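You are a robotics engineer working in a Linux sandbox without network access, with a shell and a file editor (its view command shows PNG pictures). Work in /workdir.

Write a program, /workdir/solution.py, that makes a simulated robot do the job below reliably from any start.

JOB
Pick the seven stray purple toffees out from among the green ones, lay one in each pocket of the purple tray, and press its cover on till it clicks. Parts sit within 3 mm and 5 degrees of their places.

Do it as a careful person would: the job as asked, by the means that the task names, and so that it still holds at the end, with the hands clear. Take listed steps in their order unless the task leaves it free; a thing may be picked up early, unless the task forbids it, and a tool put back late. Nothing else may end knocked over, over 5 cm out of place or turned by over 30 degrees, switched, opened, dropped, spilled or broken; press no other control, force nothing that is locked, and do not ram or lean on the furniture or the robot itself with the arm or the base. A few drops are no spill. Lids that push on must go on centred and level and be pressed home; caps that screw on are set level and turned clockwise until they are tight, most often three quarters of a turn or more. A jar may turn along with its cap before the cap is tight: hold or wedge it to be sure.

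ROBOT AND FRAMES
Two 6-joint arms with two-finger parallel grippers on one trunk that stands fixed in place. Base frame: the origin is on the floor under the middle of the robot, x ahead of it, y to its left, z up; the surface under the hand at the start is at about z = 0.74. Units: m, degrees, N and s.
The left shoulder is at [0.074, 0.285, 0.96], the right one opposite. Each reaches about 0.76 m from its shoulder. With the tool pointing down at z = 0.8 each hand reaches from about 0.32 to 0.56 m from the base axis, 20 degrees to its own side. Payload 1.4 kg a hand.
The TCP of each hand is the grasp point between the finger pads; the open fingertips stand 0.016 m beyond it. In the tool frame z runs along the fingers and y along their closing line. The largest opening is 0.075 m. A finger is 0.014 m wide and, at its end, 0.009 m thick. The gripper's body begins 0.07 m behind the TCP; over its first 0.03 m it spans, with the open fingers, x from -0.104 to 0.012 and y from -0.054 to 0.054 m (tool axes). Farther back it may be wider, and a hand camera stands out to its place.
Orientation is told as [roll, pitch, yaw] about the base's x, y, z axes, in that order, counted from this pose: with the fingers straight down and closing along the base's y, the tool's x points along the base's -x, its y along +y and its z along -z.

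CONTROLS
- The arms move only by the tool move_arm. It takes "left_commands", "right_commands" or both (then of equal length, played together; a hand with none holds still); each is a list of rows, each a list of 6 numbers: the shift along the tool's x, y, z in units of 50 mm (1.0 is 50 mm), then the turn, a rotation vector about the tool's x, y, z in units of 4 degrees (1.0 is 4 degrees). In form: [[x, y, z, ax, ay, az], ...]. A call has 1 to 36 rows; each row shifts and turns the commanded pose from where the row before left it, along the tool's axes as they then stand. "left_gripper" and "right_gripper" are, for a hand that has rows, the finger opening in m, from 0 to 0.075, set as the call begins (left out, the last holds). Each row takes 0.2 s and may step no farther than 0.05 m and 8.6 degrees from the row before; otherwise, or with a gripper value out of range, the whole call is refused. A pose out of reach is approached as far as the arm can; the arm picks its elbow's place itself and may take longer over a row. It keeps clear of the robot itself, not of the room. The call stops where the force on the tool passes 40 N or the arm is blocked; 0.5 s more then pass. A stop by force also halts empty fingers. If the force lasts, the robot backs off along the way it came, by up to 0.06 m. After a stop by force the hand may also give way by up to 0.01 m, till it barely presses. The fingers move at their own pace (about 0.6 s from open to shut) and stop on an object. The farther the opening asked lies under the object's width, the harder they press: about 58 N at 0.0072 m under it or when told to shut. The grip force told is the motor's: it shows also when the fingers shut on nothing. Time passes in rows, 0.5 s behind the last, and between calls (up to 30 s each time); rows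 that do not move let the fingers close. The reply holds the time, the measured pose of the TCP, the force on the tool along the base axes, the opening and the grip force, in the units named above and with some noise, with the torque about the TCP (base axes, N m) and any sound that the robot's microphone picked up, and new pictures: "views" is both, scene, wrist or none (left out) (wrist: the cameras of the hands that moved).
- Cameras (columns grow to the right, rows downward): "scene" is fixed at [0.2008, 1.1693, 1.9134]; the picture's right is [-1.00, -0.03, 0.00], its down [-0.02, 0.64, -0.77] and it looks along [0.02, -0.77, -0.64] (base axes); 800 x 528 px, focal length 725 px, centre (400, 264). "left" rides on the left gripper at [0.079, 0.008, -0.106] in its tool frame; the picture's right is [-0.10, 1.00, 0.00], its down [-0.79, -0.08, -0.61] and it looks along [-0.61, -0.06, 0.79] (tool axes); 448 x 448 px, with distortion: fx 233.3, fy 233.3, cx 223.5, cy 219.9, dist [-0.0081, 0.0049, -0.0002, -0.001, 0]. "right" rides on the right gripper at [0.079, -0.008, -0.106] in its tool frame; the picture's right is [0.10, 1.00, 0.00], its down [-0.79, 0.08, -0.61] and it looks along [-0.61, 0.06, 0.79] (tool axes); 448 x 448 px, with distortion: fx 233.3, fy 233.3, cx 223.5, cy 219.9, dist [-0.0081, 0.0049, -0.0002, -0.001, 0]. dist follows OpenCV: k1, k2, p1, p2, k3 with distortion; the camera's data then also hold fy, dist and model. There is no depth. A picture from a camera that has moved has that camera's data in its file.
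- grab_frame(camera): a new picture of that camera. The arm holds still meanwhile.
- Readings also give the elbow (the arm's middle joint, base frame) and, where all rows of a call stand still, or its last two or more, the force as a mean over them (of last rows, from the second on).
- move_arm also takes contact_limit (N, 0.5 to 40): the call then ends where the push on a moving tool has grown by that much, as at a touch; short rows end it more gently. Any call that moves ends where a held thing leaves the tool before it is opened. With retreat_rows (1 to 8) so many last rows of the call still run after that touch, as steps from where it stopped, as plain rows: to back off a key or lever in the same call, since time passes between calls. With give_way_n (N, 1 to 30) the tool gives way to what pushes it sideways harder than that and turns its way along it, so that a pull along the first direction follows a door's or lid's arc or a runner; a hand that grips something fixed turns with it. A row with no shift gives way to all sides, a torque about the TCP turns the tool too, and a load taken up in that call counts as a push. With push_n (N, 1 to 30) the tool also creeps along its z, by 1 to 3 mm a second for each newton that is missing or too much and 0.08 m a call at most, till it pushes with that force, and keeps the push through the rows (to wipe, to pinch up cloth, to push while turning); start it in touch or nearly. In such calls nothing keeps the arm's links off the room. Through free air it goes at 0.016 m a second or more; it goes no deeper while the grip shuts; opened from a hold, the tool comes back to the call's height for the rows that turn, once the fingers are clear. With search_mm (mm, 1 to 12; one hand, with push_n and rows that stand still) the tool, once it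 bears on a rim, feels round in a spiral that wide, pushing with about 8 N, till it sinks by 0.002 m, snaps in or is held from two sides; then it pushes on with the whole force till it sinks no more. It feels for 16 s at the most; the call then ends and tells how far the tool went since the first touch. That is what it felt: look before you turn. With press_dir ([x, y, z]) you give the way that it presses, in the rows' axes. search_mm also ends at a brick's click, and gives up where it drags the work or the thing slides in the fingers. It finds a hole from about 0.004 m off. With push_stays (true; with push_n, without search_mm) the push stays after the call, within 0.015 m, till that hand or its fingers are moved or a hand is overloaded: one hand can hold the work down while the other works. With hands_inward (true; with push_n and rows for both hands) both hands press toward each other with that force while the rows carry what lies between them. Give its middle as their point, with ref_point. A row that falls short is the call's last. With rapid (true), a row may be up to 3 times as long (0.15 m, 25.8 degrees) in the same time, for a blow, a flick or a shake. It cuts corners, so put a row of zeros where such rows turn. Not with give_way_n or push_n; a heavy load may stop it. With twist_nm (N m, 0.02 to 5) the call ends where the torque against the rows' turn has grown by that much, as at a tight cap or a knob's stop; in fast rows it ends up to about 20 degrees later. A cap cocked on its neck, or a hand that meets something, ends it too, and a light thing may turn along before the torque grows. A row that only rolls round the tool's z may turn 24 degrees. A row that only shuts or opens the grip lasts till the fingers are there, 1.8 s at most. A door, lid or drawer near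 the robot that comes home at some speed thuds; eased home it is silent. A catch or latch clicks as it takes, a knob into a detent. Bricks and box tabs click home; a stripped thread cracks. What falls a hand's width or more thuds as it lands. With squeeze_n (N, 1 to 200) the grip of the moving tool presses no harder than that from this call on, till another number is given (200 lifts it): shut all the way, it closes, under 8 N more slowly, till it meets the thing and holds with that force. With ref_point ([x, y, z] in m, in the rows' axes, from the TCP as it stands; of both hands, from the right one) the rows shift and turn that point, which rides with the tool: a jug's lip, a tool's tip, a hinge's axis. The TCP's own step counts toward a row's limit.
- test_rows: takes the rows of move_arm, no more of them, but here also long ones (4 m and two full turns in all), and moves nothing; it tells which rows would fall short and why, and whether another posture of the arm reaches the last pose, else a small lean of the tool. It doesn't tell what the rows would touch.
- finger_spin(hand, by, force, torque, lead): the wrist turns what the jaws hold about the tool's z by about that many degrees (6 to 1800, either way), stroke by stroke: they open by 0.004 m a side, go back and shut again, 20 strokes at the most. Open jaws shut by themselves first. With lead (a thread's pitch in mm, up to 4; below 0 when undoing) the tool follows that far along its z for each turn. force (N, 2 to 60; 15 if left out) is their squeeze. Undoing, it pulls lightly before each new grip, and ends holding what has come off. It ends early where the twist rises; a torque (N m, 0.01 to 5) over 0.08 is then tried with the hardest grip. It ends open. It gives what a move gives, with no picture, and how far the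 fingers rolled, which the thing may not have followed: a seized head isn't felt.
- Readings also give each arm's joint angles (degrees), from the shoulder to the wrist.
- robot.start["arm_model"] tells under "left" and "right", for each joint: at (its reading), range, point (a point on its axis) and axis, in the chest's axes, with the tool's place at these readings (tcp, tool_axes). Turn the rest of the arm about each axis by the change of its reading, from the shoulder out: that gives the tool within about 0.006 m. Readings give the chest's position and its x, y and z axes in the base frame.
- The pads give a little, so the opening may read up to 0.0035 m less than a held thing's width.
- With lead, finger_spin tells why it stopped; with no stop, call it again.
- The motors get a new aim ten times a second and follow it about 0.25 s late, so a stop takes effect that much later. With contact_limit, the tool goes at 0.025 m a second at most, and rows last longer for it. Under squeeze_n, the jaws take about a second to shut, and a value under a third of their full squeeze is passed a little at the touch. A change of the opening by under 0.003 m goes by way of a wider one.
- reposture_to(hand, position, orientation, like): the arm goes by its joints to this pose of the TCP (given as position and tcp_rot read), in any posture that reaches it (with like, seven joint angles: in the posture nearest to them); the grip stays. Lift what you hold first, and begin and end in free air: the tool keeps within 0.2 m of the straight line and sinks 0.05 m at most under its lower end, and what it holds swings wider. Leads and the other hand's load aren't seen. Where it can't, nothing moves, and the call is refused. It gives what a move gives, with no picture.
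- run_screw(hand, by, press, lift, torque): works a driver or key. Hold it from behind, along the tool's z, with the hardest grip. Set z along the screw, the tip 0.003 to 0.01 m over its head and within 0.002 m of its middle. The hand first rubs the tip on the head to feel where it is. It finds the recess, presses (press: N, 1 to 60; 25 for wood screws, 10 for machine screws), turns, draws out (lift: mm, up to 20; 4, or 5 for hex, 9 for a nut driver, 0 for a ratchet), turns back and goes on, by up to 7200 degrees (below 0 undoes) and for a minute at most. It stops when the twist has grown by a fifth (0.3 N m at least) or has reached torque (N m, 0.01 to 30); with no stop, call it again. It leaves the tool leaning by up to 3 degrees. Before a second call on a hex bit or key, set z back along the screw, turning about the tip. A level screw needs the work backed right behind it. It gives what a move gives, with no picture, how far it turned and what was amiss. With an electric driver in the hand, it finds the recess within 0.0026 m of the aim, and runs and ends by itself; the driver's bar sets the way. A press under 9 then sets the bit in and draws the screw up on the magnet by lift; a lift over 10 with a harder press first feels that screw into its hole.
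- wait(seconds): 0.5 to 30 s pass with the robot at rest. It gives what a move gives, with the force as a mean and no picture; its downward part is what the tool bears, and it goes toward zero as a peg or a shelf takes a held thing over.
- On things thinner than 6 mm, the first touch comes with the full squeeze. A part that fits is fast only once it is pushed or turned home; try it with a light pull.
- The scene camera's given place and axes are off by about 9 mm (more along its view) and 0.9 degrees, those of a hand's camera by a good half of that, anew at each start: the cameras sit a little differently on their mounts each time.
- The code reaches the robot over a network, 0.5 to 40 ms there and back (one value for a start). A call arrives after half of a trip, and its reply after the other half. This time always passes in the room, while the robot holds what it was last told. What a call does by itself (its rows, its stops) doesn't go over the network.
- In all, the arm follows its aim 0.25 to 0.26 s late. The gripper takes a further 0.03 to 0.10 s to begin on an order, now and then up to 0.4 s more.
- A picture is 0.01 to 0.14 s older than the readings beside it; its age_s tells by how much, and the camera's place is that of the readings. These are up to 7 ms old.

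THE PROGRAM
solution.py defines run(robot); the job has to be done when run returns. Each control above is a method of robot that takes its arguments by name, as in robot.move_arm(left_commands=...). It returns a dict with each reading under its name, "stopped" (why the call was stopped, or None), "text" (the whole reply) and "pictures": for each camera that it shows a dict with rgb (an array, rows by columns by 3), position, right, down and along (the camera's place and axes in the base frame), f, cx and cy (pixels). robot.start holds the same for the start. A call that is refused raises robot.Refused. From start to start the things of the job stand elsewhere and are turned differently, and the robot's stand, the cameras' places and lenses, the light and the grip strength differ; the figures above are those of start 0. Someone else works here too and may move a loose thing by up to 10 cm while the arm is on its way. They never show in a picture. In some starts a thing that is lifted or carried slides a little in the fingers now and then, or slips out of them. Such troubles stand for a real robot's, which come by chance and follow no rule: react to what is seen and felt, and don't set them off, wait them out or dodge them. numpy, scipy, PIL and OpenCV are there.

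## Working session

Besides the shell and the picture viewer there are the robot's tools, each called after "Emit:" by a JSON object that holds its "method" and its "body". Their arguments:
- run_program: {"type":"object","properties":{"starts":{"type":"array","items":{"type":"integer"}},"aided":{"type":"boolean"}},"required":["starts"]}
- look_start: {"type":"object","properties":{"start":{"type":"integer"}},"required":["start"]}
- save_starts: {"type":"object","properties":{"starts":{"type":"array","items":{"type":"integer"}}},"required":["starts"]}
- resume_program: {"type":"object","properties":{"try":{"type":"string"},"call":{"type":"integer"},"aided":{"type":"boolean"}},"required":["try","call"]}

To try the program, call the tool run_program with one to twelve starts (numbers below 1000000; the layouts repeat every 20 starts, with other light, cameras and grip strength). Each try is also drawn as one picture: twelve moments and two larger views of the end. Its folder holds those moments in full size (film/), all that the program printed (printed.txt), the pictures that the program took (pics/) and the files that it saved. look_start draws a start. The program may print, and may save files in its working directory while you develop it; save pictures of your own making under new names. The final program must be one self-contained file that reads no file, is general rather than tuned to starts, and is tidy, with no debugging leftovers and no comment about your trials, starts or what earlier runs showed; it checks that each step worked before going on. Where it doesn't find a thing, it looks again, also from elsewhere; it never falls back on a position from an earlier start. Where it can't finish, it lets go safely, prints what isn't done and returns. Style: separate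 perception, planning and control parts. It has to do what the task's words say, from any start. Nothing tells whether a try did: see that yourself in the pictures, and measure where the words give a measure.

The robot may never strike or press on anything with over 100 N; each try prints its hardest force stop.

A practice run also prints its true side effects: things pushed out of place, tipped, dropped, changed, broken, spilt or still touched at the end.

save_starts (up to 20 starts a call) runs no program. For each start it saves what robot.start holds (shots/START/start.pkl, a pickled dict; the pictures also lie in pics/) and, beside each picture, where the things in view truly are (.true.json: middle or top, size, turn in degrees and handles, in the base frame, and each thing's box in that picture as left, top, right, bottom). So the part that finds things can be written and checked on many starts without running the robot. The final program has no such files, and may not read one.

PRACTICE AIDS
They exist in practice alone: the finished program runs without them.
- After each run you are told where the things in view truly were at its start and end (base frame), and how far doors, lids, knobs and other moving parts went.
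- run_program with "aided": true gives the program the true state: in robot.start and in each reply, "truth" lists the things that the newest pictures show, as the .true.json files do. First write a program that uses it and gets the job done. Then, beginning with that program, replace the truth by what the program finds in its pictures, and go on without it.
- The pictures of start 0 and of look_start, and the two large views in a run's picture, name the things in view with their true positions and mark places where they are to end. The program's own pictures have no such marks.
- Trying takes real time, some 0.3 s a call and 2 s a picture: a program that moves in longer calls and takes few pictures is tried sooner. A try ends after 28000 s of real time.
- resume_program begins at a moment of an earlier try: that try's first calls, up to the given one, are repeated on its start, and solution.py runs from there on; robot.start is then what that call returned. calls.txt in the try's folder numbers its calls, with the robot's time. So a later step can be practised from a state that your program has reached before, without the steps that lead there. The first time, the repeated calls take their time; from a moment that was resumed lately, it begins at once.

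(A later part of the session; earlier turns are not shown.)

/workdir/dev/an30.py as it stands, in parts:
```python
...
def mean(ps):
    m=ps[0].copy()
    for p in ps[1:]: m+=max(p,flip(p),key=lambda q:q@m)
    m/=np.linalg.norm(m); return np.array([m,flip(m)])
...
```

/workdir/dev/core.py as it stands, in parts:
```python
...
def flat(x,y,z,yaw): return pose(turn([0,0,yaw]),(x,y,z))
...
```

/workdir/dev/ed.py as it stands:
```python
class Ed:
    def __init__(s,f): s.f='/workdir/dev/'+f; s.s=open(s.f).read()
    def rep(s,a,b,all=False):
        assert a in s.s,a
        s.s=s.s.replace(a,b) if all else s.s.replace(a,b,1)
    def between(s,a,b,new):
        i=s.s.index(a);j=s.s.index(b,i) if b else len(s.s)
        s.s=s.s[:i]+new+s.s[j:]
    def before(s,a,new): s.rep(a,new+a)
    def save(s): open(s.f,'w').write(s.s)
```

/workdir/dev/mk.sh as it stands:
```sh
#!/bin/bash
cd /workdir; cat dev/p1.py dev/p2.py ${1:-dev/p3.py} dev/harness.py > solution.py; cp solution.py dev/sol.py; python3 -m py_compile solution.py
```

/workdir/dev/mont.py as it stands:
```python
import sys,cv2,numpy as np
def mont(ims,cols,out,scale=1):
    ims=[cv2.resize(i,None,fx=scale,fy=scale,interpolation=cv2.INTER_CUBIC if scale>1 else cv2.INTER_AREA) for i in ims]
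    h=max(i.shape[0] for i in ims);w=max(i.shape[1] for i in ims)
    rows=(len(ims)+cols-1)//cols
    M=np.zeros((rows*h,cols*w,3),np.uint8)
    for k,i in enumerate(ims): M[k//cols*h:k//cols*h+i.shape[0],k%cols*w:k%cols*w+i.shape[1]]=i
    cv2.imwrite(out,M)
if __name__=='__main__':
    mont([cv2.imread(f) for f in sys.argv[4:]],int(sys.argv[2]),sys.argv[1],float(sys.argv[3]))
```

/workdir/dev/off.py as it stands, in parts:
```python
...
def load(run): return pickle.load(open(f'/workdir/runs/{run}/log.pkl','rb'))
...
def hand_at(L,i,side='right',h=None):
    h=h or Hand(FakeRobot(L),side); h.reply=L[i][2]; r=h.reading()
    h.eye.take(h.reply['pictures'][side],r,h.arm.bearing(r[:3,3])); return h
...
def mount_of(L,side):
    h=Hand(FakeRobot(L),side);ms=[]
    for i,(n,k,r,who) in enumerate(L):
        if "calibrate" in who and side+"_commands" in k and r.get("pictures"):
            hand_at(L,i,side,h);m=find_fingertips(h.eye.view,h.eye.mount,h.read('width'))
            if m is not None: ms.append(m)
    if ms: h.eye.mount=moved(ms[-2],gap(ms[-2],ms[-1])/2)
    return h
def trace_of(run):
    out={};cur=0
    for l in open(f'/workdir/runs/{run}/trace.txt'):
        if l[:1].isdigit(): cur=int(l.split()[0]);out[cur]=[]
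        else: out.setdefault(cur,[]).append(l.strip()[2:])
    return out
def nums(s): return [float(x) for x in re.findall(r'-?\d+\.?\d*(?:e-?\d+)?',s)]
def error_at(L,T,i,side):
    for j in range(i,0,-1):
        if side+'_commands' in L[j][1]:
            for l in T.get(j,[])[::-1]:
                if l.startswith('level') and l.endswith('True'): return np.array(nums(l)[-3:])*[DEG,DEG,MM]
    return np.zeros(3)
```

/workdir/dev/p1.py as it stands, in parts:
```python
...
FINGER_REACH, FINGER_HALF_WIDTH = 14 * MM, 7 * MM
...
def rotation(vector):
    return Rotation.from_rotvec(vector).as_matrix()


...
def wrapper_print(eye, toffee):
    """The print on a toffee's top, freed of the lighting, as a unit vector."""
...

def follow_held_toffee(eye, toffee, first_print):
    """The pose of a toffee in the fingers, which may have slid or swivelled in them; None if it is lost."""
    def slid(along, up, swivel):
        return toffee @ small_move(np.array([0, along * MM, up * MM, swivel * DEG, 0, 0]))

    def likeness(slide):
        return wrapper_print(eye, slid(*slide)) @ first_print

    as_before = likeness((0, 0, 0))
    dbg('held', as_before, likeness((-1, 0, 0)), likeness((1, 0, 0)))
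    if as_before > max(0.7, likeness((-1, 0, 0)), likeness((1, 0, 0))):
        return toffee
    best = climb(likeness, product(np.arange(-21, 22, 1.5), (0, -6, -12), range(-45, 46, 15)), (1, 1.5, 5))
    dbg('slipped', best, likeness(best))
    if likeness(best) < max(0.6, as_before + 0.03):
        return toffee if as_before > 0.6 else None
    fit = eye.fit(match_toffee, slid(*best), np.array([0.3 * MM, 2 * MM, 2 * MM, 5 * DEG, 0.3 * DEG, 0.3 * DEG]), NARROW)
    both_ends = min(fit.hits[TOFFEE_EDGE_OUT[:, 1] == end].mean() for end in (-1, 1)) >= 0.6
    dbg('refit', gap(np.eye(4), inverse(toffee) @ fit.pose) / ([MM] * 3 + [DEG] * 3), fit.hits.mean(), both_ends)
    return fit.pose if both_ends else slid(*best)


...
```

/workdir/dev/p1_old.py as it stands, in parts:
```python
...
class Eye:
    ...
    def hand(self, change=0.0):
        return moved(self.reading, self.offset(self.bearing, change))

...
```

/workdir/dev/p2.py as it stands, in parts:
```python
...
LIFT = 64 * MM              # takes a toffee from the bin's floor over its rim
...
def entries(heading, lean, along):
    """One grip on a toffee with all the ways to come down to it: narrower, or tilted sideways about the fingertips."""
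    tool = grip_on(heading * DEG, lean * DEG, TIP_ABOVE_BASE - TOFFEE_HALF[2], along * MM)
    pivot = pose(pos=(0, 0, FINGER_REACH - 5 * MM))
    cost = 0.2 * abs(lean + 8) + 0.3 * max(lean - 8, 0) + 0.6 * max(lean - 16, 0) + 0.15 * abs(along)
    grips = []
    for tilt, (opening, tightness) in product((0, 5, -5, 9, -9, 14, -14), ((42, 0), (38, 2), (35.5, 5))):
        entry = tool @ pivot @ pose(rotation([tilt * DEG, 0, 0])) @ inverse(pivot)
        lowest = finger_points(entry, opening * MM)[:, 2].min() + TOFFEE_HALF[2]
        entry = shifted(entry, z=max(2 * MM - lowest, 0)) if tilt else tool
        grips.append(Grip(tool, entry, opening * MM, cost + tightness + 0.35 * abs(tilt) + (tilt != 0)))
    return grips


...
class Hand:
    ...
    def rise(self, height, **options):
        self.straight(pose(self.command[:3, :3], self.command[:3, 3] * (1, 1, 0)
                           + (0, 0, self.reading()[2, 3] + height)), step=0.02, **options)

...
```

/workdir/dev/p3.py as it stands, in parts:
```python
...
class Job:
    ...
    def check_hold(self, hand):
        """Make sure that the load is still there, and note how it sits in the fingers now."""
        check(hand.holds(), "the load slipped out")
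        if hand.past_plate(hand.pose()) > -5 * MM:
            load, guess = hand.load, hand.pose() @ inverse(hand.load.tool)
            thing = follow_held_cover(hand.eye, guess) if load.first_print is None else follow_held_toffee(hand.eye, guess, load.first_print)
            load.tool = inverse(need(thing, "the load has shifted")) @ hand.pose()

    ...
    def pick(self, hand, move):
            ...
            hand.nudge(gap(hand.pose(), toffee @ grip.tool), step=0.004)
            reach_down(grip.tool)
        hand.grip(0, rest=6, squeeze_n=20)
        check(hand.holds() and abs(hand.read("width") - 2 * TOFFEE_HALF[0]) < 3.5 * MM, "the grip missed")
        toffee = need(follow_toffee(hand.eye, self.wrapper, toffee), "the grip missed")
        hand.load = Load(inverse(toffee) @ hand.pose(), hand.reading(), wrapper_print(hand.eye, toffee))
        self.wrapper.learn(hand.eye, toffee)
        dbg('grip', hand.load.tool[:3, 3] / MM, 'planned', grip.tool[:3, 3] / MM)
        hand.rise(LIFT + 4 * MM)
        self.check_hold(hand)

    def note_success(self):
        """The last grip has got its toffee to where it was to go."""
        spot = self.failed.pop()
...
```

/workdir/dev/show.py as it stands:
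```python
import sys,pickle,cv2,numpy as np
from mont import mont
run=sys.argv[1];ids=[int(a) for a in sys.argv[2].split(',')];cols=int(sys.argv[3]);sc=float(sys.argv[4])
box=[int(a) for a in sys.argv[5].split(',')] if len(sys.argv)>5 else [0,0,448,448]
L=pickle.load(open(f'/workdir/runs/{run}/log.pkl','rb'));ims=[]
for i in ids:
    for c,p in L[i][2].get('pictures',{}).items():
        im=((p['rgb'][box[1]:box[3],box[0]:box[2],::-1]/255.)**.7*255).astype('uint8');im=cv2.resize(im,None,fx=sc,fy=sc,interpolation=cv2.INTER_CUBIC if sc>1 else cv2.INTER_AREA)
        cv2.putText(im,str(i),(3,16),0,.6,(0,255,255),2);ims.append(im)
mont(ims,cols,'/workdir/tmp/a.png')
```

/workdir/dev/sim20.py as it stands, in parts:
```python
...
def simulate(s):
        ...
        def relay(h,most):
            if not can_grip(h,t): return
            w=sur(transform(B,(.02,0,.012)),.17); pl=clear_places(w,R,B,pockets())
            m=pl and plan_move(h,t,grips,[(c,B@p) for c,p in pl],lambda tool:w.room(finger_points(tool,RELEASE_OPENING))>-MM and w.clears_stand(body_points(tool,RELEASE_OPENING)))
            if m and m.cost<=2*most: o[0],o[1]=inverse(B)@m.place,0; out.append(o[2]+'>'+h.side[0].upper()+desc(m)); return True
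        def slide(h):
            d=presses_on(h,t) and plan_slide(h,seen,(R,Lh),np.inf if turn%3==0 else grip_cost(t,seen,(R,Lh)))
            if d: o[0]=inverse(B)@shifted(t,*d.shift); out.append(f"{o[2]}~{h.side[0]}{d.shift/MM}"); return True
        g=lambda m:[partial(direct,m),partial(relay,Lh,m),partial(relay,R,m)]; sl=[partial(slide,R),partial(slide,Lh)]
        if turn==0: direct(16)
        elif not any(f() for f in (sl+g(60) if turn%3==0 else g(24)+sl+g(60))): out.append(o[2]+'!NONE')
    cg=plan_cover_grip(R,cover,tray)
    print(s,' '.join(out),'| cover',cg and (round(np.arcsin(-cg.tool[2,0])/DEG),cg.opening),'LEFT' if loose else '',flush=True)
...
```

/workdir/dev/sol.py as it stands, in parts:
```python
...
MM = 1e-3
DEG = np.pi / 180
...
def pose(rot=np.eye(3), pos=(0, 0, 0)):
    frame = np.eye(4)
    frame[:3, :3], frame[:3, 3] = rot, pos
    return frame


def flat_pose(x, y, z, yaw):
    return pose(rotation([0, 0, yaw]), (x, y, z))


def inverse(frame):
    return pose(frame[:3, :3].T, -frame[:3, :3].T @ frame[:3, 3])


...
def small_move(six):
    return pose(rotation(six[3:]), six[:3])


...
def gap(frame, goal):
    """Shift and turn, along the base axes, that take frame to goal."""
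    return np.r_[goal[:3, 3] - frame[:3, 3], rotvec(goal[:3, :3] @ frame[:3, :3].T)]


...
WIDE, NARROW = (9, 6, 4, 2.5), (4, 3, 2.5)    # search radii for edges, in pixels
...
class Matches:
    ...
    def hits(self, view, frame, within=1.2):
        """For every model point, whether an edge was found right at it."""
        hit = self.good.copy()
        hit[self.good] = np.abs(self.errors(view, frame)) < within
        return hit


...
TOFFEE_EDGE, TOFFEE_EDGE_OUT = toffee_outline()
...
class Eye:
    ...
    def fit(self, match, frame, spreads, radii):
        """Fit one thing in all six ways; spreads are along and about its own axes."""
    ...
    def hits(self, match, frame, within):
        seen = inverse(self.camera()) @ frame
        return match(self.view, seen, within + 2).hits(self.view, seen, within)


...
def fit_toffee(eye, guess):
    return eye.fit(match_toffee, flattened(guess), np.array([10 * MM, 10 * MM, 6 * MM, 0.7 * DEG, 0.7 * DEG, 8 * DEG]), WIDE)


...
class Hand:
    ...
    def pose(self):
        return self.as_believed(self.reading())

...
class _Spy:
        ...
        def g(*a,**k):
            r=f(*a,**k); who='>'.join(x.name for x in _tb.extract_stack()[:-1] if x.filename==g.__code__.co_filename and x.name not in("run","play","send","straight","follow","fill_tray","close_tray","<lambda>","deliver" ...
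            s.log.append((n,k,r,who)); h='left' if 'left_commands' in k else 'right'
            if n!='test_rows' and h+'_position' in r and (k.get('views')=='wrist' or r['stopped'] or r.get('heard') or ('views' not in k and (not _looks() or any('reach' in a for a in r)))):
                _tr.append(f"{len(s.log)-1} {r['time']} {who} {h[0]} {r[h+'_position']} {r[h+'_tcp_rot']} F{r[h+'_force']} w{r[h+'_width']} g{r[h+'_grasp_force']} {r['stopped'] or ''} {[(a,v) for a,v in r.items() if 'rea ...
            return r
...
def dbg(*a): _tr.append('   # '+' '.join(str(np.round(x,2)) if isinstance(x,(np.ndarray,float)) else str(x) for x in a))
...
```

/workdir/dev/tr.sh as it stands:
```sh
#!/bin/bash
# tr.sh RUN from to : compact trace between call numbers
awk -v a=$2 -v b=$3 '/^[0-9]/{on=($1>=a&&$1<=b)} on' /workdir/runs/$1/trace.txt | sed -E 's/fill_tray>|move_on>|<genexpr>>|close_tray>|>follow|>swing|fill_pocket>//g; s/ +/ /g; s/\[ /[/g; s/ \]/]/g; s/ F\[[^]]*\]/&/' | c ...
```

```bash
cd /workdir/dev && python3 show.py 021_start2 227,229,231,293,295,298,513,515 4 2 110,70,335,295; ./tr.sh 021_start2 221 232 150;  ./tr.sh 021_start10 227 241 150
```

```text
221 274.7 persist>bring_nearer>pick>steer>nudge l [0.3401, -0.0749, 0.7912] [-15.9, -0.8, 8.1] F[-0.5, 0.7, 1.2] w0.0353 g0.1 
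 # toffee [339.06 -78.37 751.92] 97.43 0.92
 # steer [-1.32 -1.31 0.27 -0.02 -0.15 -0.66]
223 276.2 persist>bring_nearer>pick>steer>nudge l [0.3394, -0.0757, 0.7907] [-15.9, -0.9, 7.8] F[-1.1, 0.4, 0.6] w0.0353 g0.0 
 # toffee [338.18 -79.25 752.31] 97.5 0.97
 # steer [-1.5 -1.39 1.17 -0.03 -0.05 -0.28]
225 277.7 persist>bring_nearer>pick>steer>nudge l [0.3383, -0.0767, 0.7905] [-15.9, -0.9, 7.5] F[-0.2, 1.6, -0.8] w0.0353 g0.0 
 # toffee [337.92 -79.78 751.7] 96.86 0.92
 # steer [-0.64 -0.92 0.76 -0.02 -0.06 -0.63]
 # toffee [337.93 -79.79 751.68] 96.85 0.92
 # steer [-0.63 -0.93 -9.26 -0.02 -0.06 -0.63]
227 279.4 persist>bring_nearer>pick>steer>nudge l [0.3393, -0.078, 0.7837] [-16.1, -1.1, 7.2] F[0.3, -0.3, 1.0] w0.0353 g0.0 
 # toffee [337.64 -79.85 751.53] 96.8 0.92
 # steer [-1.92 0.31 -2.61 0.16 0.16 -0.38]
229 280.9 persist>bring_nearer>pick>steer>nudge l [0.3376, -0.0773, 0.7798] [-16.2, -0.9, 6.5] F[-1.5, 1.2, -0.5] w0.0353 g0.0 
 # toffee [337.44 -79.21 752.54] 97.64 0.97
 # steer [-0.45 0.25 2.3 0.29 -0.05 1.15]
 # toffee [337.44 -79.2 752.55] 97.63 0.97
 # steer [-0.44 0.25 -6.69 0.29 -0.05 1.15]
231 282.4 persist>bring_nearer>pick>reach_down>steer>nudge l [0.3357, -0.0766, 0.7738] [-16.0, -1.0, 7.2] F[-2.1, 3.1, 0.8] w0.0353 g0.0 
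 # toffee [334.77 -77.21 758.18] 97.29 0.44
 # toffees [([335, -77, 758], 0.42)]
232 283.8 persist>recover>rise l [0.3343, -0.0753, 0.8352] [-15.6, -0.6, 7.2] F[-0.1, 0.1, -1.0] w0.0353 g0.1 
227 273.8 persist>plan>examine>look_at r [0.3735, -0.0719, 0.8264] [-2.1, 2.4, 36.0] F[1.8, 0.7, -0.6] w0.0033 g0.0 
 # bin score 17.35
 # toffees [([353, -81, 751], 0.97), ([402, 126, 752], 0.69), ([327, 159, 756], 0.92)]
 # level match_bin 4 [337.94 32.39 740.] -80.98 84 272 [0.7 -2.2 -3.65] True
 # bin score 38.27
 # toffees [([354, -83, 750], 0.97), ([403, 124, 748], 0.72), ([328, 157, 751], 0.89)]
 # level match_bin 4 [338.17 32.41 740.] -80.98 84 272 [0.65 -2.26 -3.65] True
 # toffees [([354, -83, 749], 0.94)]
 # plan right 65 24 cost 22.6 grip 19.0 w 0.035500000000000004 lean -10 tilt 14 wall 5.4 nb -1.1
229 277.6 persist>pick r [0.3458, -0.0816, 0.8328] [-15.2, 11.7, 16.0] F[-1.0, -1.2, 0.5] w0.0355 g0.2 
230 278.3 persist>pick r [0.3458, -0.0816, 0.8328] [-15.2, 11.7, 16.0] F[-1.2, -1.9, -0.3] w0.0355 g0.0 
 # toffee [351.83 -81.55 750.39] 105.85 0.86
232 280.3 persist>pick>go r [0.3445, -0.0793, 0.7965] [-15.2, 11.6, 16.1] F[0.6, -0.7, 0.4] w0.0355 g0.1 
 # toffee [352.27 -81.12 752.55] 106.12 0.94
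 # steer [-0.82 -2.04 -6.34 -0.32 0.18 -0.21]
234 281.8 persist>pick>steer>nudge r [0.3435, -0.0808, 0.7899] [-15.4, 11.9, 15.6] F[-0.1, 0.0, 0.7] w0.0355 g0.0 
 # toffee [352.99 -81.52 752.34] 106.22 0.92
 # steer [0.9 -0.95 0.06 -0.06 -0.06 0.35]
236 283.4 persist>pick>steer>nudge r [0.3439, -0.0814, 0.7897] [-15.4, 11.9, 15.5] F[0.0, 0.1, -0.2] w0.0355 g0.1 
 # toffee [353.45 -81.98 752.2] 105.98 0.97
 # steer [0.96 -0.77 0.11 -0.06 -0.06 0.21]
 # toffee [353.46 -81.98 752.18] 105.97 0.97
 # steer [0.97 -0.77 -9.91 -0.06 -0.06 0.2]
238 285.2 persist>pick>steer>nudge r [0.3445, -0.0823, 0.7806] [-15.6, 11.7, 15.8] F[0.0, 0.2, 0.6] w0.0355 g0.1 
 # toffee [352.82 -82. 753.33] 106.22 0.89
 # steer [-0.27 0.07 0.35 0.09 0.2 0.12]
 # toffee [352.79 -81.99 753.39] 106.21 0.89
 # steer [-0.3 0.08 -8.6 0.09 0.2 0.12]
240 287.0 persist>pick>reach_down>steer>nudge r [0.3446, -0.082, 0.7727] [-15.5, 11.7, 15.8] F[-0.5, 0.6, 1.0] w0.0355 g0.2 
 # toffee [354.3 -80.57 753.72] 108.6 0.31
 # toffees [([355, -78, 751], 0.39)]
241 288.5 persist>recover>rise r [0.3423, -0.0843, 0.8342] [-15.9, 12.5, 15.8] F[4.1, 3.7, -1.4] w0.0355 g0.1 
```

View /workdir/tmp/a.png

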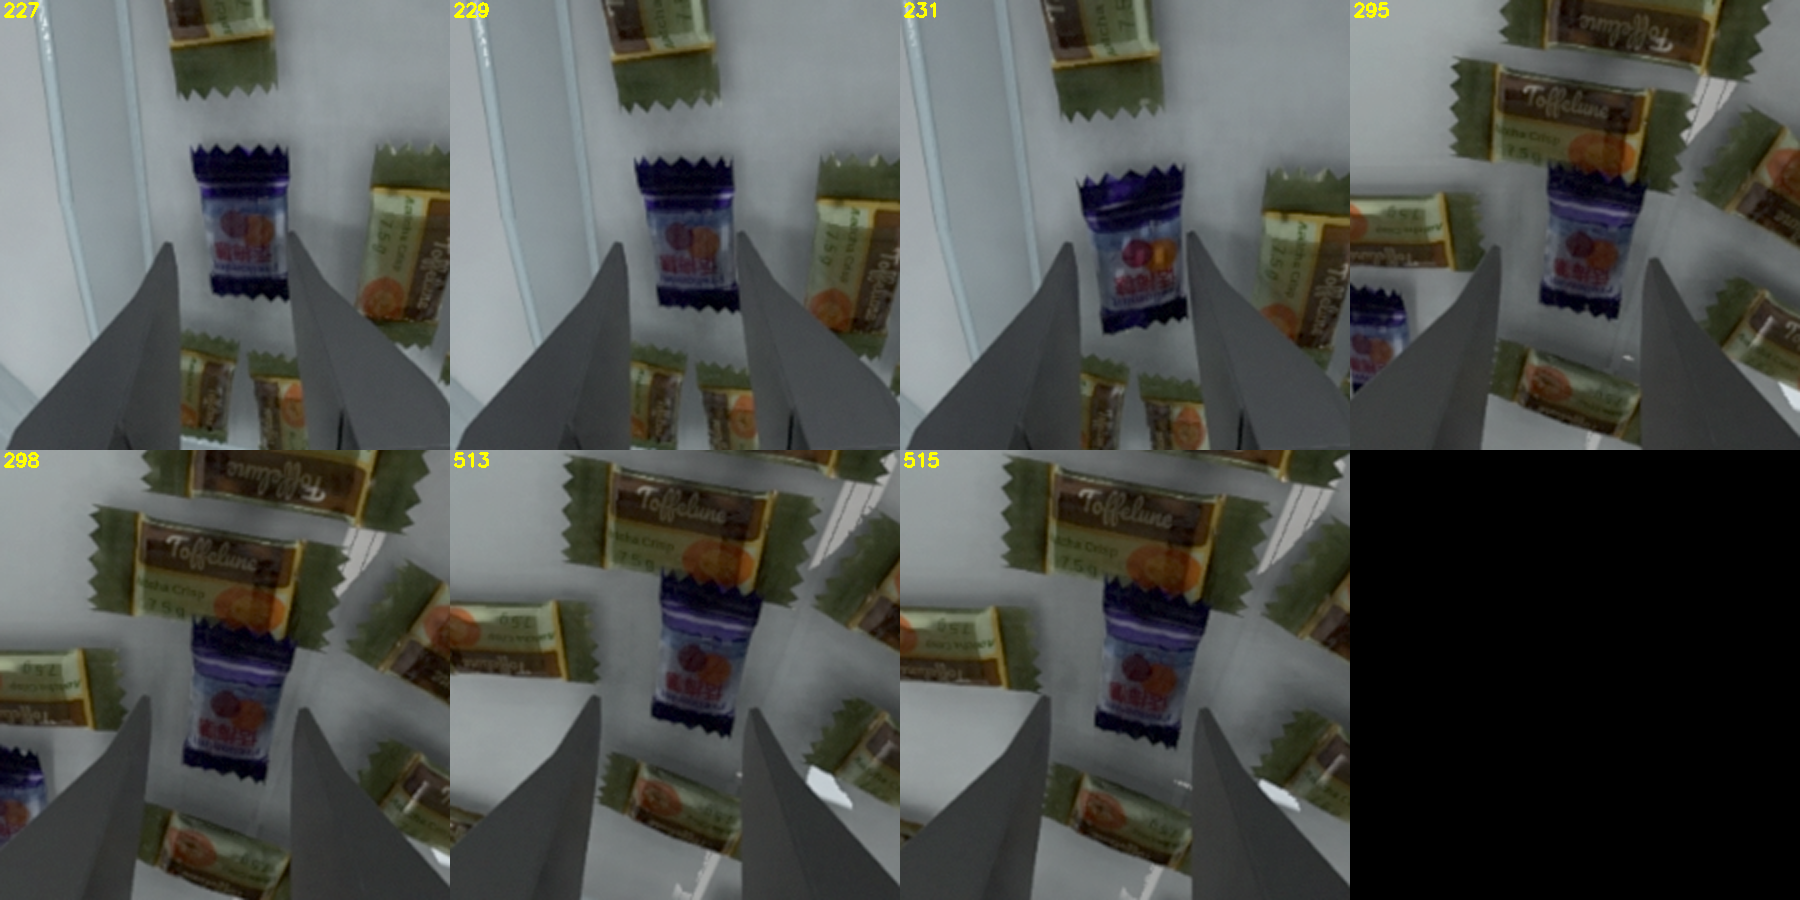

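```bash
cd /workdir/dev && cat /tmp/sa.txt /tmp/sb.txt | cut -c1-250; cat > an37.py <<'EOF'
from off import *
import glob
for run in sorted(x.split('/')[-1] for x in glob.glob('../runs/021_*')):
    L=load(run);T=trace_of(run);H={s:mount_of(L,s) for s in ('left','right')};ks=sorted(T);out=[]
    for n,i in enumerate(ks):
        if any(l.startswith('grip [') for l in T[i]):
            side='left' if 'left_commands' in L[i][1] else 'right'; h=H[side]
            v=nums([l for l in T[i] if l.startswith('toffee [')][0]); p=flat_pose(v[0]*MM,v[1]*MM,v[2]*MM,v[3]*DEG)
            hand_at(L,i,side,h); h.eye.error=error_at(L,T,i,side); f=fit_toffee(h.eye,p); tool=inverse(f.pose)@h.pose()
            j=next(j for j in ks[n+1:] if any(l.startswith('held') for l in T[j]))
            hand_at(L,j,side,h); g=h.pose()@inverse(tool)
            fs=[h.eye.fit(match_toffee,g@small_move(np.array([0,0,0,s*DEG,0,0])),np.array([0.5*MM,4*MM,4*MM,10*DEG,2*DEG,1*DEG]),WIDE) for s in (0,-10,10)]
            r=max(fs,key=lambda f:f.hits.sum())
            d=gap(np.eye(4),inverse(g)@r.pose)/([MM]*3+[DEG]*3)
            ends=min(r.hits[TOFFEE_EDGE_OUT[:,1]==e].mean() for e in (-1,1))
            print(run[4:],i,side[0],f"{f.hits.mean():.2f} {h.eye.hits(match_toffee,g,1.2).mean():.2f} -> {r.hits.mean():.2f} {ends:.1f}",d.round(1))
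EOF
python3 an37.py
```

```text
0 tray+18->235 bin 201 r+34 G8(l-10 t-9 w38) E11(l-10 t14 w38) F13(l-0 t-9 w38) D9(l8 t0 w42) B8(l-10 t-14 w38) A8(l-15 t0 w42) C17(l24 t0 w42) | cover (-8, 0.034) 
1 tray+20->235 E11(l-10 t14 w38) G9(l-15 t-9 w38) B8(l-5 t14 w42) D10(l8 t0 w42) F15(l8 t-9 w42) A22(l24 t0 w42) C>L9(l-10 t0 w42) C3(l-10 t0 w42) | cover (-8, 0.034) 
2 G8(l-15 t-9 w38) E11(l-10 t14 w38) D9(l8 t0 w42) F14(l-0 t-9 w38) B14(l-0 t14 w42) C>L13(l-10 t0 w42) C5(l-15 t0 w38) A>L12(l-10 t0 w42) A5(l-15 t0 w38) | cover (-8, 0.034) 
3 tray+32->235 G7(l-10 t-9 w38) E11(l-10 t14 w38) F14(l-10 t-9 w38) D9(l8 t0 w42) B6(l-10 t14 w42) A3(l8 t0 w42) C>L7(l-10 t0 w42) C3(l8 t0 w42) | cover (-8, 0.034) 
4 tray+37->235 G10(l-10 t-14 w38) E11(l-10 t14 w38) D8(l8 t0 w42) F15(l-0 t-9 w38) B8(l-5 t14 w42) A22(l24 t0 w42) C>L13(l-10 t0 w42) C5(l-10 t-9 w42) | cover (-8, 0.034) 
5 tray+37->230 G10(l-10 t-14 w38) E11(l-10 t14 w38) D9(l8 t0 w42) F15(l8 t-9 w38) B15(l-0 t14 w42) C>L12(l-10 t0 w42) C5(l-10 t-9 w42) A>L12(l-10 t0 w42) A5(l-10 t-9 w42) | cover (-8, 0.034) 
start1 73 r 0.89 0.81 -> 0.78 0.7 [0.1 0.2 0.5 0.1 1.5 0.1]
start1 114 r 0.89 0.78 -> 0.81 0.7 [-0.1  0.4  0.6  0.1  2.1 -0.4]
start1 160 r 0.89 0.78 -> 0.78 0.6 [ 0.  -0.5 -0.3 -0.6  0.6 -0. ]
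start1 204 r 0.81 0.61 -> 0.78 0.6 [ 0.  -1.2 -0.8 -1.2 -3.1 -0.3]
start1 237 r 0.92 0.89 -> 0.89 0.7 [-0.   0.1  0.3  1.5 -0.4 -0.1]
start1 289 l 0.86 0.83 -> 0.81 0.9 [ 0.2  0.4  0.9  1.4  1.2 -0.1]
start1 322 r 0.89 0.81 -> 0.86 0.7 [ 0.  -0.   0.2  0.3  1.5 -0. ]
start1 362 l 0.75 0.86 -> 0.83 0.6 [ 0.  -0.1  0.2 -0.8 -0.9  0.1]
start1 394 r 0.83 0.78 -> 0.83 0.7 [-0.   0.   0.1 -0.3 -1.3 -0. ]
start10 73 r 0.92 0.94 -> 0.92 0.8 [-0.1 -0.   0.  -0.8 -0.8  0.2]
start10 132 r 0.83 0.89 -> 0.89 0.7 [-0.1  0.1 -0.1 -0.1 -1.4 -0. ]
start10 163 r 0.92 0.86 -> 0.89 0.7 [-0.   0.3  0.3 -0.1  2.  -0.2]
start10 204 r 0.89 0.83 -> 0.92 0.7 [-0.   0.4  2.1  2.6  0.9  0. ]
start10 271 r 0.78 0.61 -> 0.69 0.6 [ 0.   0.3 -0.  -0.   1.5  0.1]
start10 381 r 0.83 0.67 -> 0.72 0.7 [-0.1 -0.3 -0.2  0.1 -1.8  0.1]
start10 525 l 0.86 0.89 -> 0.89 0.7 [ 0.   0.1  0.6  1.5  1.1 -0.1]
start10 564 r 0.89 0.89 -> 0.89 0.7 [-0.  -0.2  0.   1.6  0.5 -0.1]
start10 620 l 0.89 0.86 -> 0.83 0.7 [-0.   0.3  0.4  0.8 -0.5 -0. ]
start10 655 r 0.81 0.81 -> 0.94 0.8 [ 0.1  0.6  2.7  4.1 -0.1 -0.5]
start10 708 r 0.83 0.56 -> 0.61 0.4 [-0.1 -0.1 -0.1  0.9 -2.   0.1]
start11 39 r 0.92 0.83 -> 0.92 0.8 [0.  0.4 1.1 2.2 1.1 0.1]
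start11 85 r 0.94 0.81 -> 0.92 0.8 [-0.   0.1  0.5  2.  -0.7  0.1]
start11 125 r 0.92 0.86 -> 0.92 0.7 [-0.1  0.4  1.1  1.6  1.5  0.1]
start11 153 r 0.86 0.72 -> 0.78 0.6 [-0.1  0.4  0.4  0.2  0.9 -0.3]
start11 190 r 0.89 0.78 -> 0.81 0.4 [-0.1  0.1  0.6  0.9  0.6 -0.1]
start11 225 r 0.89 0.92 -> 0.94 0.9 [-0.   0.6  1.5  2.3  1.   0. ]
start11 255 r 0.75 0.72 -> 0.78 0.8 [-0.1 -0.4 -0.2  0.2 -1.4  0.1]
start13 84 r 0.89 0.92 -> 0.94 0.9 [ 0.  -0.1 -0.1  1.   1.1  0. ]
start13 117 r 0.89 0.86 -> 0.97 0.9 [ 0.   0.1  0.1 -0.1  1.6 -0.1]
start13 157 r 0.92 0.92 -> 0.89 0.7 [-0.1 -0.   0.2 -0.3 -1.5 -0.1]
start13 197 r 0.92 0.92 -> 0.92 0.9 [-0.1  0.1 -0.2 -0.1 -0.9  0.1]
start13 248 r 0.92 0.89 -> 0.92 0.8 [-0.1  0.9  0.9  0.9 -0.3 -0.2]
start13 348 r 0.56 0.39 -> 0.53 0.4 [0.1 1.7 0.  2.1 2.7 0. ]
start13 514 l 0.86 0.86 -> 0.86 0.7 [-0.   0.1  0.2 -0.1 -1.5  0.2]
start13 547 r 0.94 0.83 -> 0.86 0.7 [ 0.1 -0.3  0.6 -1.9 -0.6 -0. ]
start14 65 r 0.89 0.83 -> 0.89 0.8 [ 0.  -0.1 -0.4  0.2  1.1  0.2]
start14 97 r 0.83 0.81 -> 0.83 0.7 [-0.   0.1  0.1 -0.   1.6 -0.3]
start14 144 r 0.86 0.89 -> 0.86 0.7 [ 0.  -0.1 -0.1  0.2  1.2 -0.1]
start14 181 r 0.89 0.81 -> 0.86 0.7 [-0.1  0.1 -0.1 -1.3 -0.7  0.2]
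start14 215 r 0.72 0.53 -> 0.69 0.5 [-0.1 -0.3 -0.5  1.2 -2.4  0.1]
start14 254 r 0.86 0.89 -> 0.92 0.9 [ 0.1 -0.7  0.6 -0.4 -0.   0.3]
start14 304 r 0.89 0.78 -> 0.86 0.8 [-0.2  0.8  0.9  0.7  0.2 -0.4]
start17 120 r 0.92 0.89 -> 0.94 0.9 [ 0.  -0.   0.   1.2  1.6  0. ]
start17 162 r 0.89 0.89 -> 0.86 0.6 [ 0.   0.2  0.2  0.2  1.1 -0. ]
start17 208 r 0.89 0.75 -> 0.75 0.5 [ 0.1  0.2 -0.  -0.2 -0.5 -0.2]
start17 251 r 0.92 0.89 -> 0.89 0.8 [-0.   0.1 -0.1 -0.2  0.7  0.1]
start17 308 l 0.89 0.86 -> 0.83 0.7 [ 0.   0.3  1.1  2.6 -0.4 -0.2]
start17 339 r 0.81 0.67 -> 0.78 0.6 [-0.   0.9 -0.6 -1.5 -0.7  0. ]
start17 380 r 0.89 0.86 -> 0.92 0.8 [ 0.1 -0.1 -0.  -0.   1.6 -0.1]
start17 428 l 0.72 0.92 -> 0.94 0.8 [ 0.  -0.4  0.3 -0.4 -0.7  0.1]
start17 483 r 0.92 0.83 -> 0.86 0.7 [ 0.  -0.  -0.2  0.9  0.5  0. ]
start19 69 r 0.89 0.86 -> 0.86 0.7 [ 0.1  0.3  0.5  1.2  1.9 -0. ]
start19 117 r 0.86 0.86 -> 0.83 0.6 [ 0.1  0.   0.1 -0.2  2.2 -0. ]
start19 158 r 0.83 0.83 -> 0.78 0.7 [-0.   0.3  0.5  0.3  2.  -0.2]
start19 208 r 0.86 0.72 -> 0.75 0.7 [-0.1  0.3  0.8  1.7 -0.7 -0.1]
start19 253 r 0.67 0.78 -> 0.89 0.8 [-0.1  0.3 -0.2  0.5 -2.1  0.1]
start19 290 r 0.86 0.58 -> 0.64 0.7 [-0.   0.7  0.5  0.3 -1.4 -0. ]
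start19 338 l 0.86 0.83 -> 0.86 0.7 [ 0.  -0.   0.  -0.   0.9  0. ]
start19 379 r 0.89 0.86 -> 0.89 0.7 [-0.   0.2  0.3  0.4  1.6 -0.1]
start2 37 r 0.89 0.86 -> 0.89 0.7 [0.1 0.  0.1 1.1 1.4 0.1]
start2 71 r 0.86 0.75 -> 0.83 0.6 [-0.1  0.4  0.6 -0.3  2.1 -0.3]
start2 132 r 0.81 0.83 -> 0.92 0.8 [ 0.1  0.3  0.6  0.4  1.8 -0.1]
start2 177 r 0.89 0.69 -> 0.72 0.4 [-0.   0.1  0.1 -0.8 -1.2 -0. ]
start2 270 l 0.75 0.83 -> 0.89 0.7 [-0.  -0.3  0.2 -0.8 -1.8  0.1]
start2 345 l 0.92 0.92 -> 0.94 0.8 [ 0.1  0.   0.3  0.8  1.1 -0.2]
start2 387 r 0.89 0.86 -> 0.89 0.8 [0.1 0.2 0.4 1.3 1.5 0.1]
start2 446 r 0.94 0.69 -> 0.81 0.7 [-0.  -0.   0.4  1.6 -0.3 -0. ]
start2 655 r 0.92 0.86 -> 0.89 0.7 [ 0.1 -0.1  0.7 -0.6  1.3  0.1]
start23 60 r 0.89 0.81 -> 0.86 0.7 [-0.   0.2  0.7  1.6  2.2 -0. ]
start23 103 r 0.94 0.86 -> 0.92 0.9 [ 0.   0.1  0.2  0.4  2.2 -0. ]
start23 135 r 0.89 0.89 -> 0.81 0.7 [-0.   0.3  0.3  0.1  1.4 -0.2]
start23 176 r 0.89 0.81 -> 0.81 0.6 [-0.  -0.3  0.3 -1.6 -1.3  0.1]
start23 214 r 0.92 0.92 -> 0.92 0.8 [ 0.  -0.1  0.1 -0.4  0.5  0.1]
start23 255 r 0.92 0.72 -> 0.86 0.8 [-0.2  0.3  1.2  1.6 -1.4 -0.3]
start23 289 r 0.75 0.67 -> 0.72 0.7 [ 0.1  0.1 -0.3  0.1 -0.1 -0. ]
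start23 358 r 0.78 0.56 -> 0.61 0.4 [-0.   0.2  0.1  0.6 -1.  -0.1]
start23 448 r 0.72 0.47 -> 0.64 0.5 [-0.  -0.4 -0.2  0.8 -2.5 -0.2]
start23 553 r 0.78 0.44 -> 0.50 0.3 [ 0.1 -0.7 -1.1  2.2 -2.7  0.2]
start23 631 r 0.81 0.61 -> 0.61 0.6 [-0.   0.7  0.3  0.1 -0.3 -0. ]
start23 730 r 0.69 0.69 -> 0.72 0.6 [ 0.1 -0.1 -0.1  0.1 -1.1  0. ]
start23 809 r 0.67 0.61 -> 0.72 0.7 [-0.1 -0.4 -0.2  0.4 -2.2 -0. ]
start23 871 r 0.72 0.64 -> 0.78 0.8 [ 0.   0.2 -0.  -0.5  2.3 -0.1]
start23 936 r 0.69 0.67 -> 0.75 0.7 [ 0.   0.2  0.1 -0.4  1.7 -0.1]
start23 1018 r 0.64 0.69 -> 0.72 0.8 [-0.1 -0.5  0.1 -0.1  0.3  0.1]
start23 1083 r 0.64 0.72 -> 0.69 0.7 [ 0.   1.2  0.3  0.  -0.1 -0.1]
start23 1184 r 0.72 0.58 -> 0.61 0.4 [ 0.1 -0.2 -0.4  0.2 -1.  -0.3]
start23 1293 r 0.78 0.61 -> 0.61 0.5 [ 0.   0.5  0.1  0.3 -0.2 -0. ]
start23 1355 r 0.75 0.67 -> 0.69 0.7 [ 0.   0.7  0.1  0.3 -0.3 -0.1]
start25 66 r 0.97 0.86 -> 0.89 0.8 [-0.   0.2  0.3  1.6  1.4  0.1]
start25 103 r 0.89 0.78 -> 0.81 0.7 [ 0.   0.3  0.2  0.1  1.5 -0.1]
start25 150 r 0.83 0.86 -> 0.94 0.8 [-0.  -0.   0.3 -0.3 -1.9 -0.2]
start25 186 r 0.89 0.89 -> 0.92 0.8 [-0.1 -0.1  0.4  0.  -1.6 -0.1]
start25 232 r 0.86 0.72 -> 0.75 0.7 [-0.2  1.5  3.   3.7  0.3 -0.3]
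start25 265 r 0.69 0.53 -> 0.56 0.5 [ 0.1 -1.3  0.3 -1.1  0.6 -0.2]
start25 313 l 0.83 0.83 -> 0.89 0.8 [ 0.   0.   0.1  0.   1.8 -0.2]
start25 352 r 0.58 0.75 -> 0.86 0.7 [-0.   0.3 -0.1  1.6 -0.  -0.4]
start28 68 r 0.89 0.89 -> 0.92 0.8 [ 0.1  0.2  0.7  1.7  1.1 -0.1]
start28 103 r 0.83 0.72 -> 0.75 0.6 [-0.1  0.9  1.1 -0.   2.3 -0.4]
start28 150 r 0.89 0.89 -> 0.89 0.8 [ 0.1 -0.2 -0.1 -0.2  1.7 -0.1]
start28 203 r 0.83 0.72 -> 0.78 0.8 [-0.   0.5  1.2  1.9 -1.  -0. ]
start28 245 r 0.92 0.81 -> 0.75 0.6 [-0.1  0.3 -0.1  0.4 -1.9  0. ]
start28 292 l 0.67 0.86 -> 0.86 0.7 [ 0.   0.  -0.3 -0.2 -1.2 -0.1]
start28 335 r 0.89 0.83 -> 0.86 0.7 [ 0.   0.4  1.1  1.8 -0.5 -0.1]
start28 377 l 0.92 0.86 -> 0.89 0.8 [ 0.1  0.   0.2  0.9  1.4 -0.2]
start28 421 r 0.92 0.89 -> 0.92 0.8 [ 0.  -0.4  0.7 -1.  -0.1  0.1]
start9 64 r 0.92 0.92 -> 0.92 0.8 [ 0.1 -0.4 -0.5  1.   0.8  0.2]
start9 96 r 0.89 0.86 -> 0.89 0.8 [-0.   0.3  0.3  0.5  1.5 -0.1]
start9 164 l 0.89 0.67 -> 0.83 0.7 [-0.   0.1  0.5  2.6 -1.5 -0.3]
start9 197 r 0.92 0.69 -> 0.75 0.4 [-0.1  0.2  0.   0.2 -2.1 -0.1]
start9 247 r 0.83 0.89 -> 0.92 0.7 [ 0.1 -0.6 -0.5 -0.2  1.5 -0.2]
start9 293 l 0.94 0.81 -> 0.86 0.7 [ 0.   0.3  0.3  0.8 -1.   0. ]
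start9 333 r 0.89 0.69 -> 0.75 0.5 [-0.   0.4  0.1  0.2 -1.3 -0. ]
start9 380 l 0.72 0.89 -> 0.89 0.7 [-0.  -0.1  0.  -0.2 -1.7 -0. ]
start9 420 r 0.89 0.72 -> 0.78 0.7 [ 0.1 -0.   0.2  1.   1.2  0. ]
start9 457 l 0.86 0.86 -> 0.89 0.6 [-0.  -0.3 -0.3  0.1  0.9 -0.1]
start9 499 r 0.94 0.75 -> 0.78 0.5 [ 0.1 -0.3  0.5 -1.6 -0.4  0.2]cat: /tmp/sb.txt: No such file or directory
```

```bash
cd /workdir/dev && pkill -f sim20.py; sleep 1; pkill -f sim20.py; cat > /tmp/edit3.py <<'EOF'
import sys; sys.path.insert(0,'/workdir/dev')
from ed import Ed
e=Ed('p2.py')
e.rep('''narrower, or tilted sideways about the fingertips."""''','''narrower, or tilted sideways about the lower fingertip."""''')
e.rep('''    pivot = pose(pos=(0, 0, FINGER_REACH - 5 * MM))
''','')
e.rep('''        entry = tool @ pivot @''','''        pivot = pose(pos=(0, np.sign(tilt) * opening / 2 * MM, FINGER_REACH))
        entry = tool @ pivot @''')
e.save()
e=Ed('p1.py')
e.before('def follow_held_toffee','''def measure_held_toffee(eye, toffee):
    """The pose of a toffee that has just been lifted, and that may not have lain flat."""
    spreads = np.array([0.5 * MM, 4 * MM, 4 * MM, 10 * DEG, 2 * DEG, 1 * DEG])
    fit = max((eye.fit(match_toffee, toffee @ pose(rotation([swivel * DEG, 0, 0])), spreads, WIDE) for swivel in (0, -12, 12)),
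              key=lambda fit: fit.hits.sum())
    dbg('measured', eye.hits(match_toffee, toffee, 1.2).mean(), fit.hits.mean(), gap(np.eye(4), inverse(toffee) @ fit.pose) / ([MM] * 3 + [DEG] * 3))
    return fit.pose if fit.hits.mean() > max(0.65, eye.hits(match_toffee, toffee, 1.2).mean() + 0.2) else toffee


''')
e.save()
e=Ed('p3.py')
e.rep('''        hand.rise(LIFT + 4 * MM)
        self.check_hold(hand)
''','''        hand.rise(LIFT + 4 * MM)
        self.check_hold(hand)
        toffee = measure_held_toffee(hand.eye, hand.pose() @ inverse(hand.load.tool))
        hand.load.tool, hand.load.first_print = inverse(toffee) @ hand.pose(), wrapper_print(hand.eye, toffee)
''')
e.save()
e=Ed('sim20.py')
e.rep("g=lambda m:[partial(direct,m),partial(relay,Lh,m),partial(relay,R,m)]","g=lambda m:[partial(direct,m),partial(relay,Lh,m),partial(relay,R,m)]")
e.save()
EOF
python3 /tmp/edit3.py && ./mk.sh && (python3 sim20.py 0 1 2 3 4 5 6 7 8 9 > /tmp/sa.txt 2>&1 & python3 sim20.py 10 11 12 13 14 15 16 17 18 19 > /tmp/sb.txt 2>&1; wait); cat /tmp/sa.txt /tmp/sb.txt | cut -c1-260
```

```text
Still running in the background as job /tmp/bash_jobs.1000/6aa0ed540034 (pid 7335).
```

```bash
cat /tmp/sa.txt /tmp/sb.txt | cut -c1-260; ps aux | grep sim20 | head
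```

```text
0 tray+18->235 bin 201 r+34 G8(l-10 t-14 w42) E13(l-5 t14 w38) F8(l-5 t-5 w38) D7(l8 t0 w42) B6(l-10 t-14 w42) A8(l-15 t0 w42) C17(l24 t0 w42) | cover (-8, 0.034) 
1 tray+20->235 E12(l-10 t14 w38) G8(l-15 t-14 w42) B8(l-5 t9 w38) D10(l8 t0 w42) F15(l8 t-5 w42) A23(l24 t0 w42) C>L9(l-10 t0 w42) C4(l-15 t0 w42) | cover (-8, 0.034) 
2 G7(l-15 t-9 w42) E13(l-10 t9 w36) D9(l8 t0 w42) F15(l8 t-5 w42) B14(l-0 t14 w42) C>L11(l-10 t0 w42) C5(l-15 t0 w38) A>L11(l-10 t0 w42) A5(l-15 t0 w38) | cover (-8, 0.034) 
3 tray+32->235 G7(l-15 t-9 w42) E13(l-10 t9 w36) F14(l-10 t-5 w38) D9(l8 t0 w42) B7(l-10 t9 w38) A3(l8 t0 w42) C>L7(l-10 t0 w42) C3(l8 t0 w42) | cover (-8, 0.034) 
4 tray+37->235 G8(l-10 t-14 w42) E13(l-10 t9 w36) D8(l8 t0 w42) F15(l8 t-5 w42) B8(l-5 t9 w38) A22(l24 t0 w42) C>L14(l-10 t0 w42) C5(l-10 t-9 w42) | cover (-8, 0.034) 
5 tray+37->230 G8(l-10 t-14 w42) E13(l-10 t9 w36) D9(l8 t0 w42) F15(l8 t-5 w42) B15(l8 t14 w42) C>L12(l-10 t0 w42) C4(l-5 t-5 w42) A>L12(l-10 t0 w42) A4(l-5 t-5 w42) | cover (-8, 0.034) 
6 tray+37->234 G8(l-10 t-14 w42) E13(l-10 t9 w36) D9(l8 t0 w42) B17(l8 t14 w42) F19(l16 t-5 w38) A>L10(l-10 t0 w42) A4(l-10 t0 w38) C>L10(l-10 t0 w42) C4(l-10 t0 w38) | cover (-8, 0.034) 
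7 G7(l-10 t-14 w42) F10(l8 t-5 w38) E12(l8 t14 w38) D3(l8 t0 w42) B7(l-10 t9 w38) A1(l-10 t0 w42) C18(l24 t0 w42) | cover (24, 0.034) 
8 tray+32->235 G9(l-10 t-14 w42) E13(l-10 t9 w36) F14(l8 t-5 w38) D9(l8 t0 w42) B15(l8 t9 w38) C>L10(l-10 t0 w42) C4(l-5 t0 w38) A>L10(l-10 t0 w42) A4(l-5 t0 w38) | cover (-8, 0.034) 
9 tray+37->234 G8(l-10 t-14 w42) E13(l-10 t9 w36) D9(l8 t0 w42) F15(l8 t-5 w42) B19(l16 t14 w42) C>L12(l-10 t0 w42) C4(l-15 t0 w38) A>L11(l-10 t0 w42) A4(l-15 t0 w38) | cover (-8, 0.034) 
10 tray+0->189 G13(l-15 t-9 w42) F15(l-5 t-5 w38) E19(l-10 t9 w36) D>L25(l8 t0 w42) D14(l-15 t-14 w42) B>L30(l-5 t-14 w42) B16(l-15 t-14 w42) C!NONE A!NONE C!NONE A!NONE C~r[14.  0.] A~l[-7.  7.] C~r[-14.   0.] A!NONE C!NONE A!NONE C~r[14.  0.] A~l[7. 7.] C!NO
11 G7(l-10 t-14 w42) E13(l-10 t9 w36) F14(l-10 t-5 w36) D10(l8 t0 w42) B7(l-10 t9 w38) A1(l-10 t0 w42) C>R19(l24 t0 w42) C0(l-10 t0 w42) | cover (12, 0.034) 
agent     7373  0.0  0.0   4320  2640 ?        S    14:58   0:00 grep sim20
```

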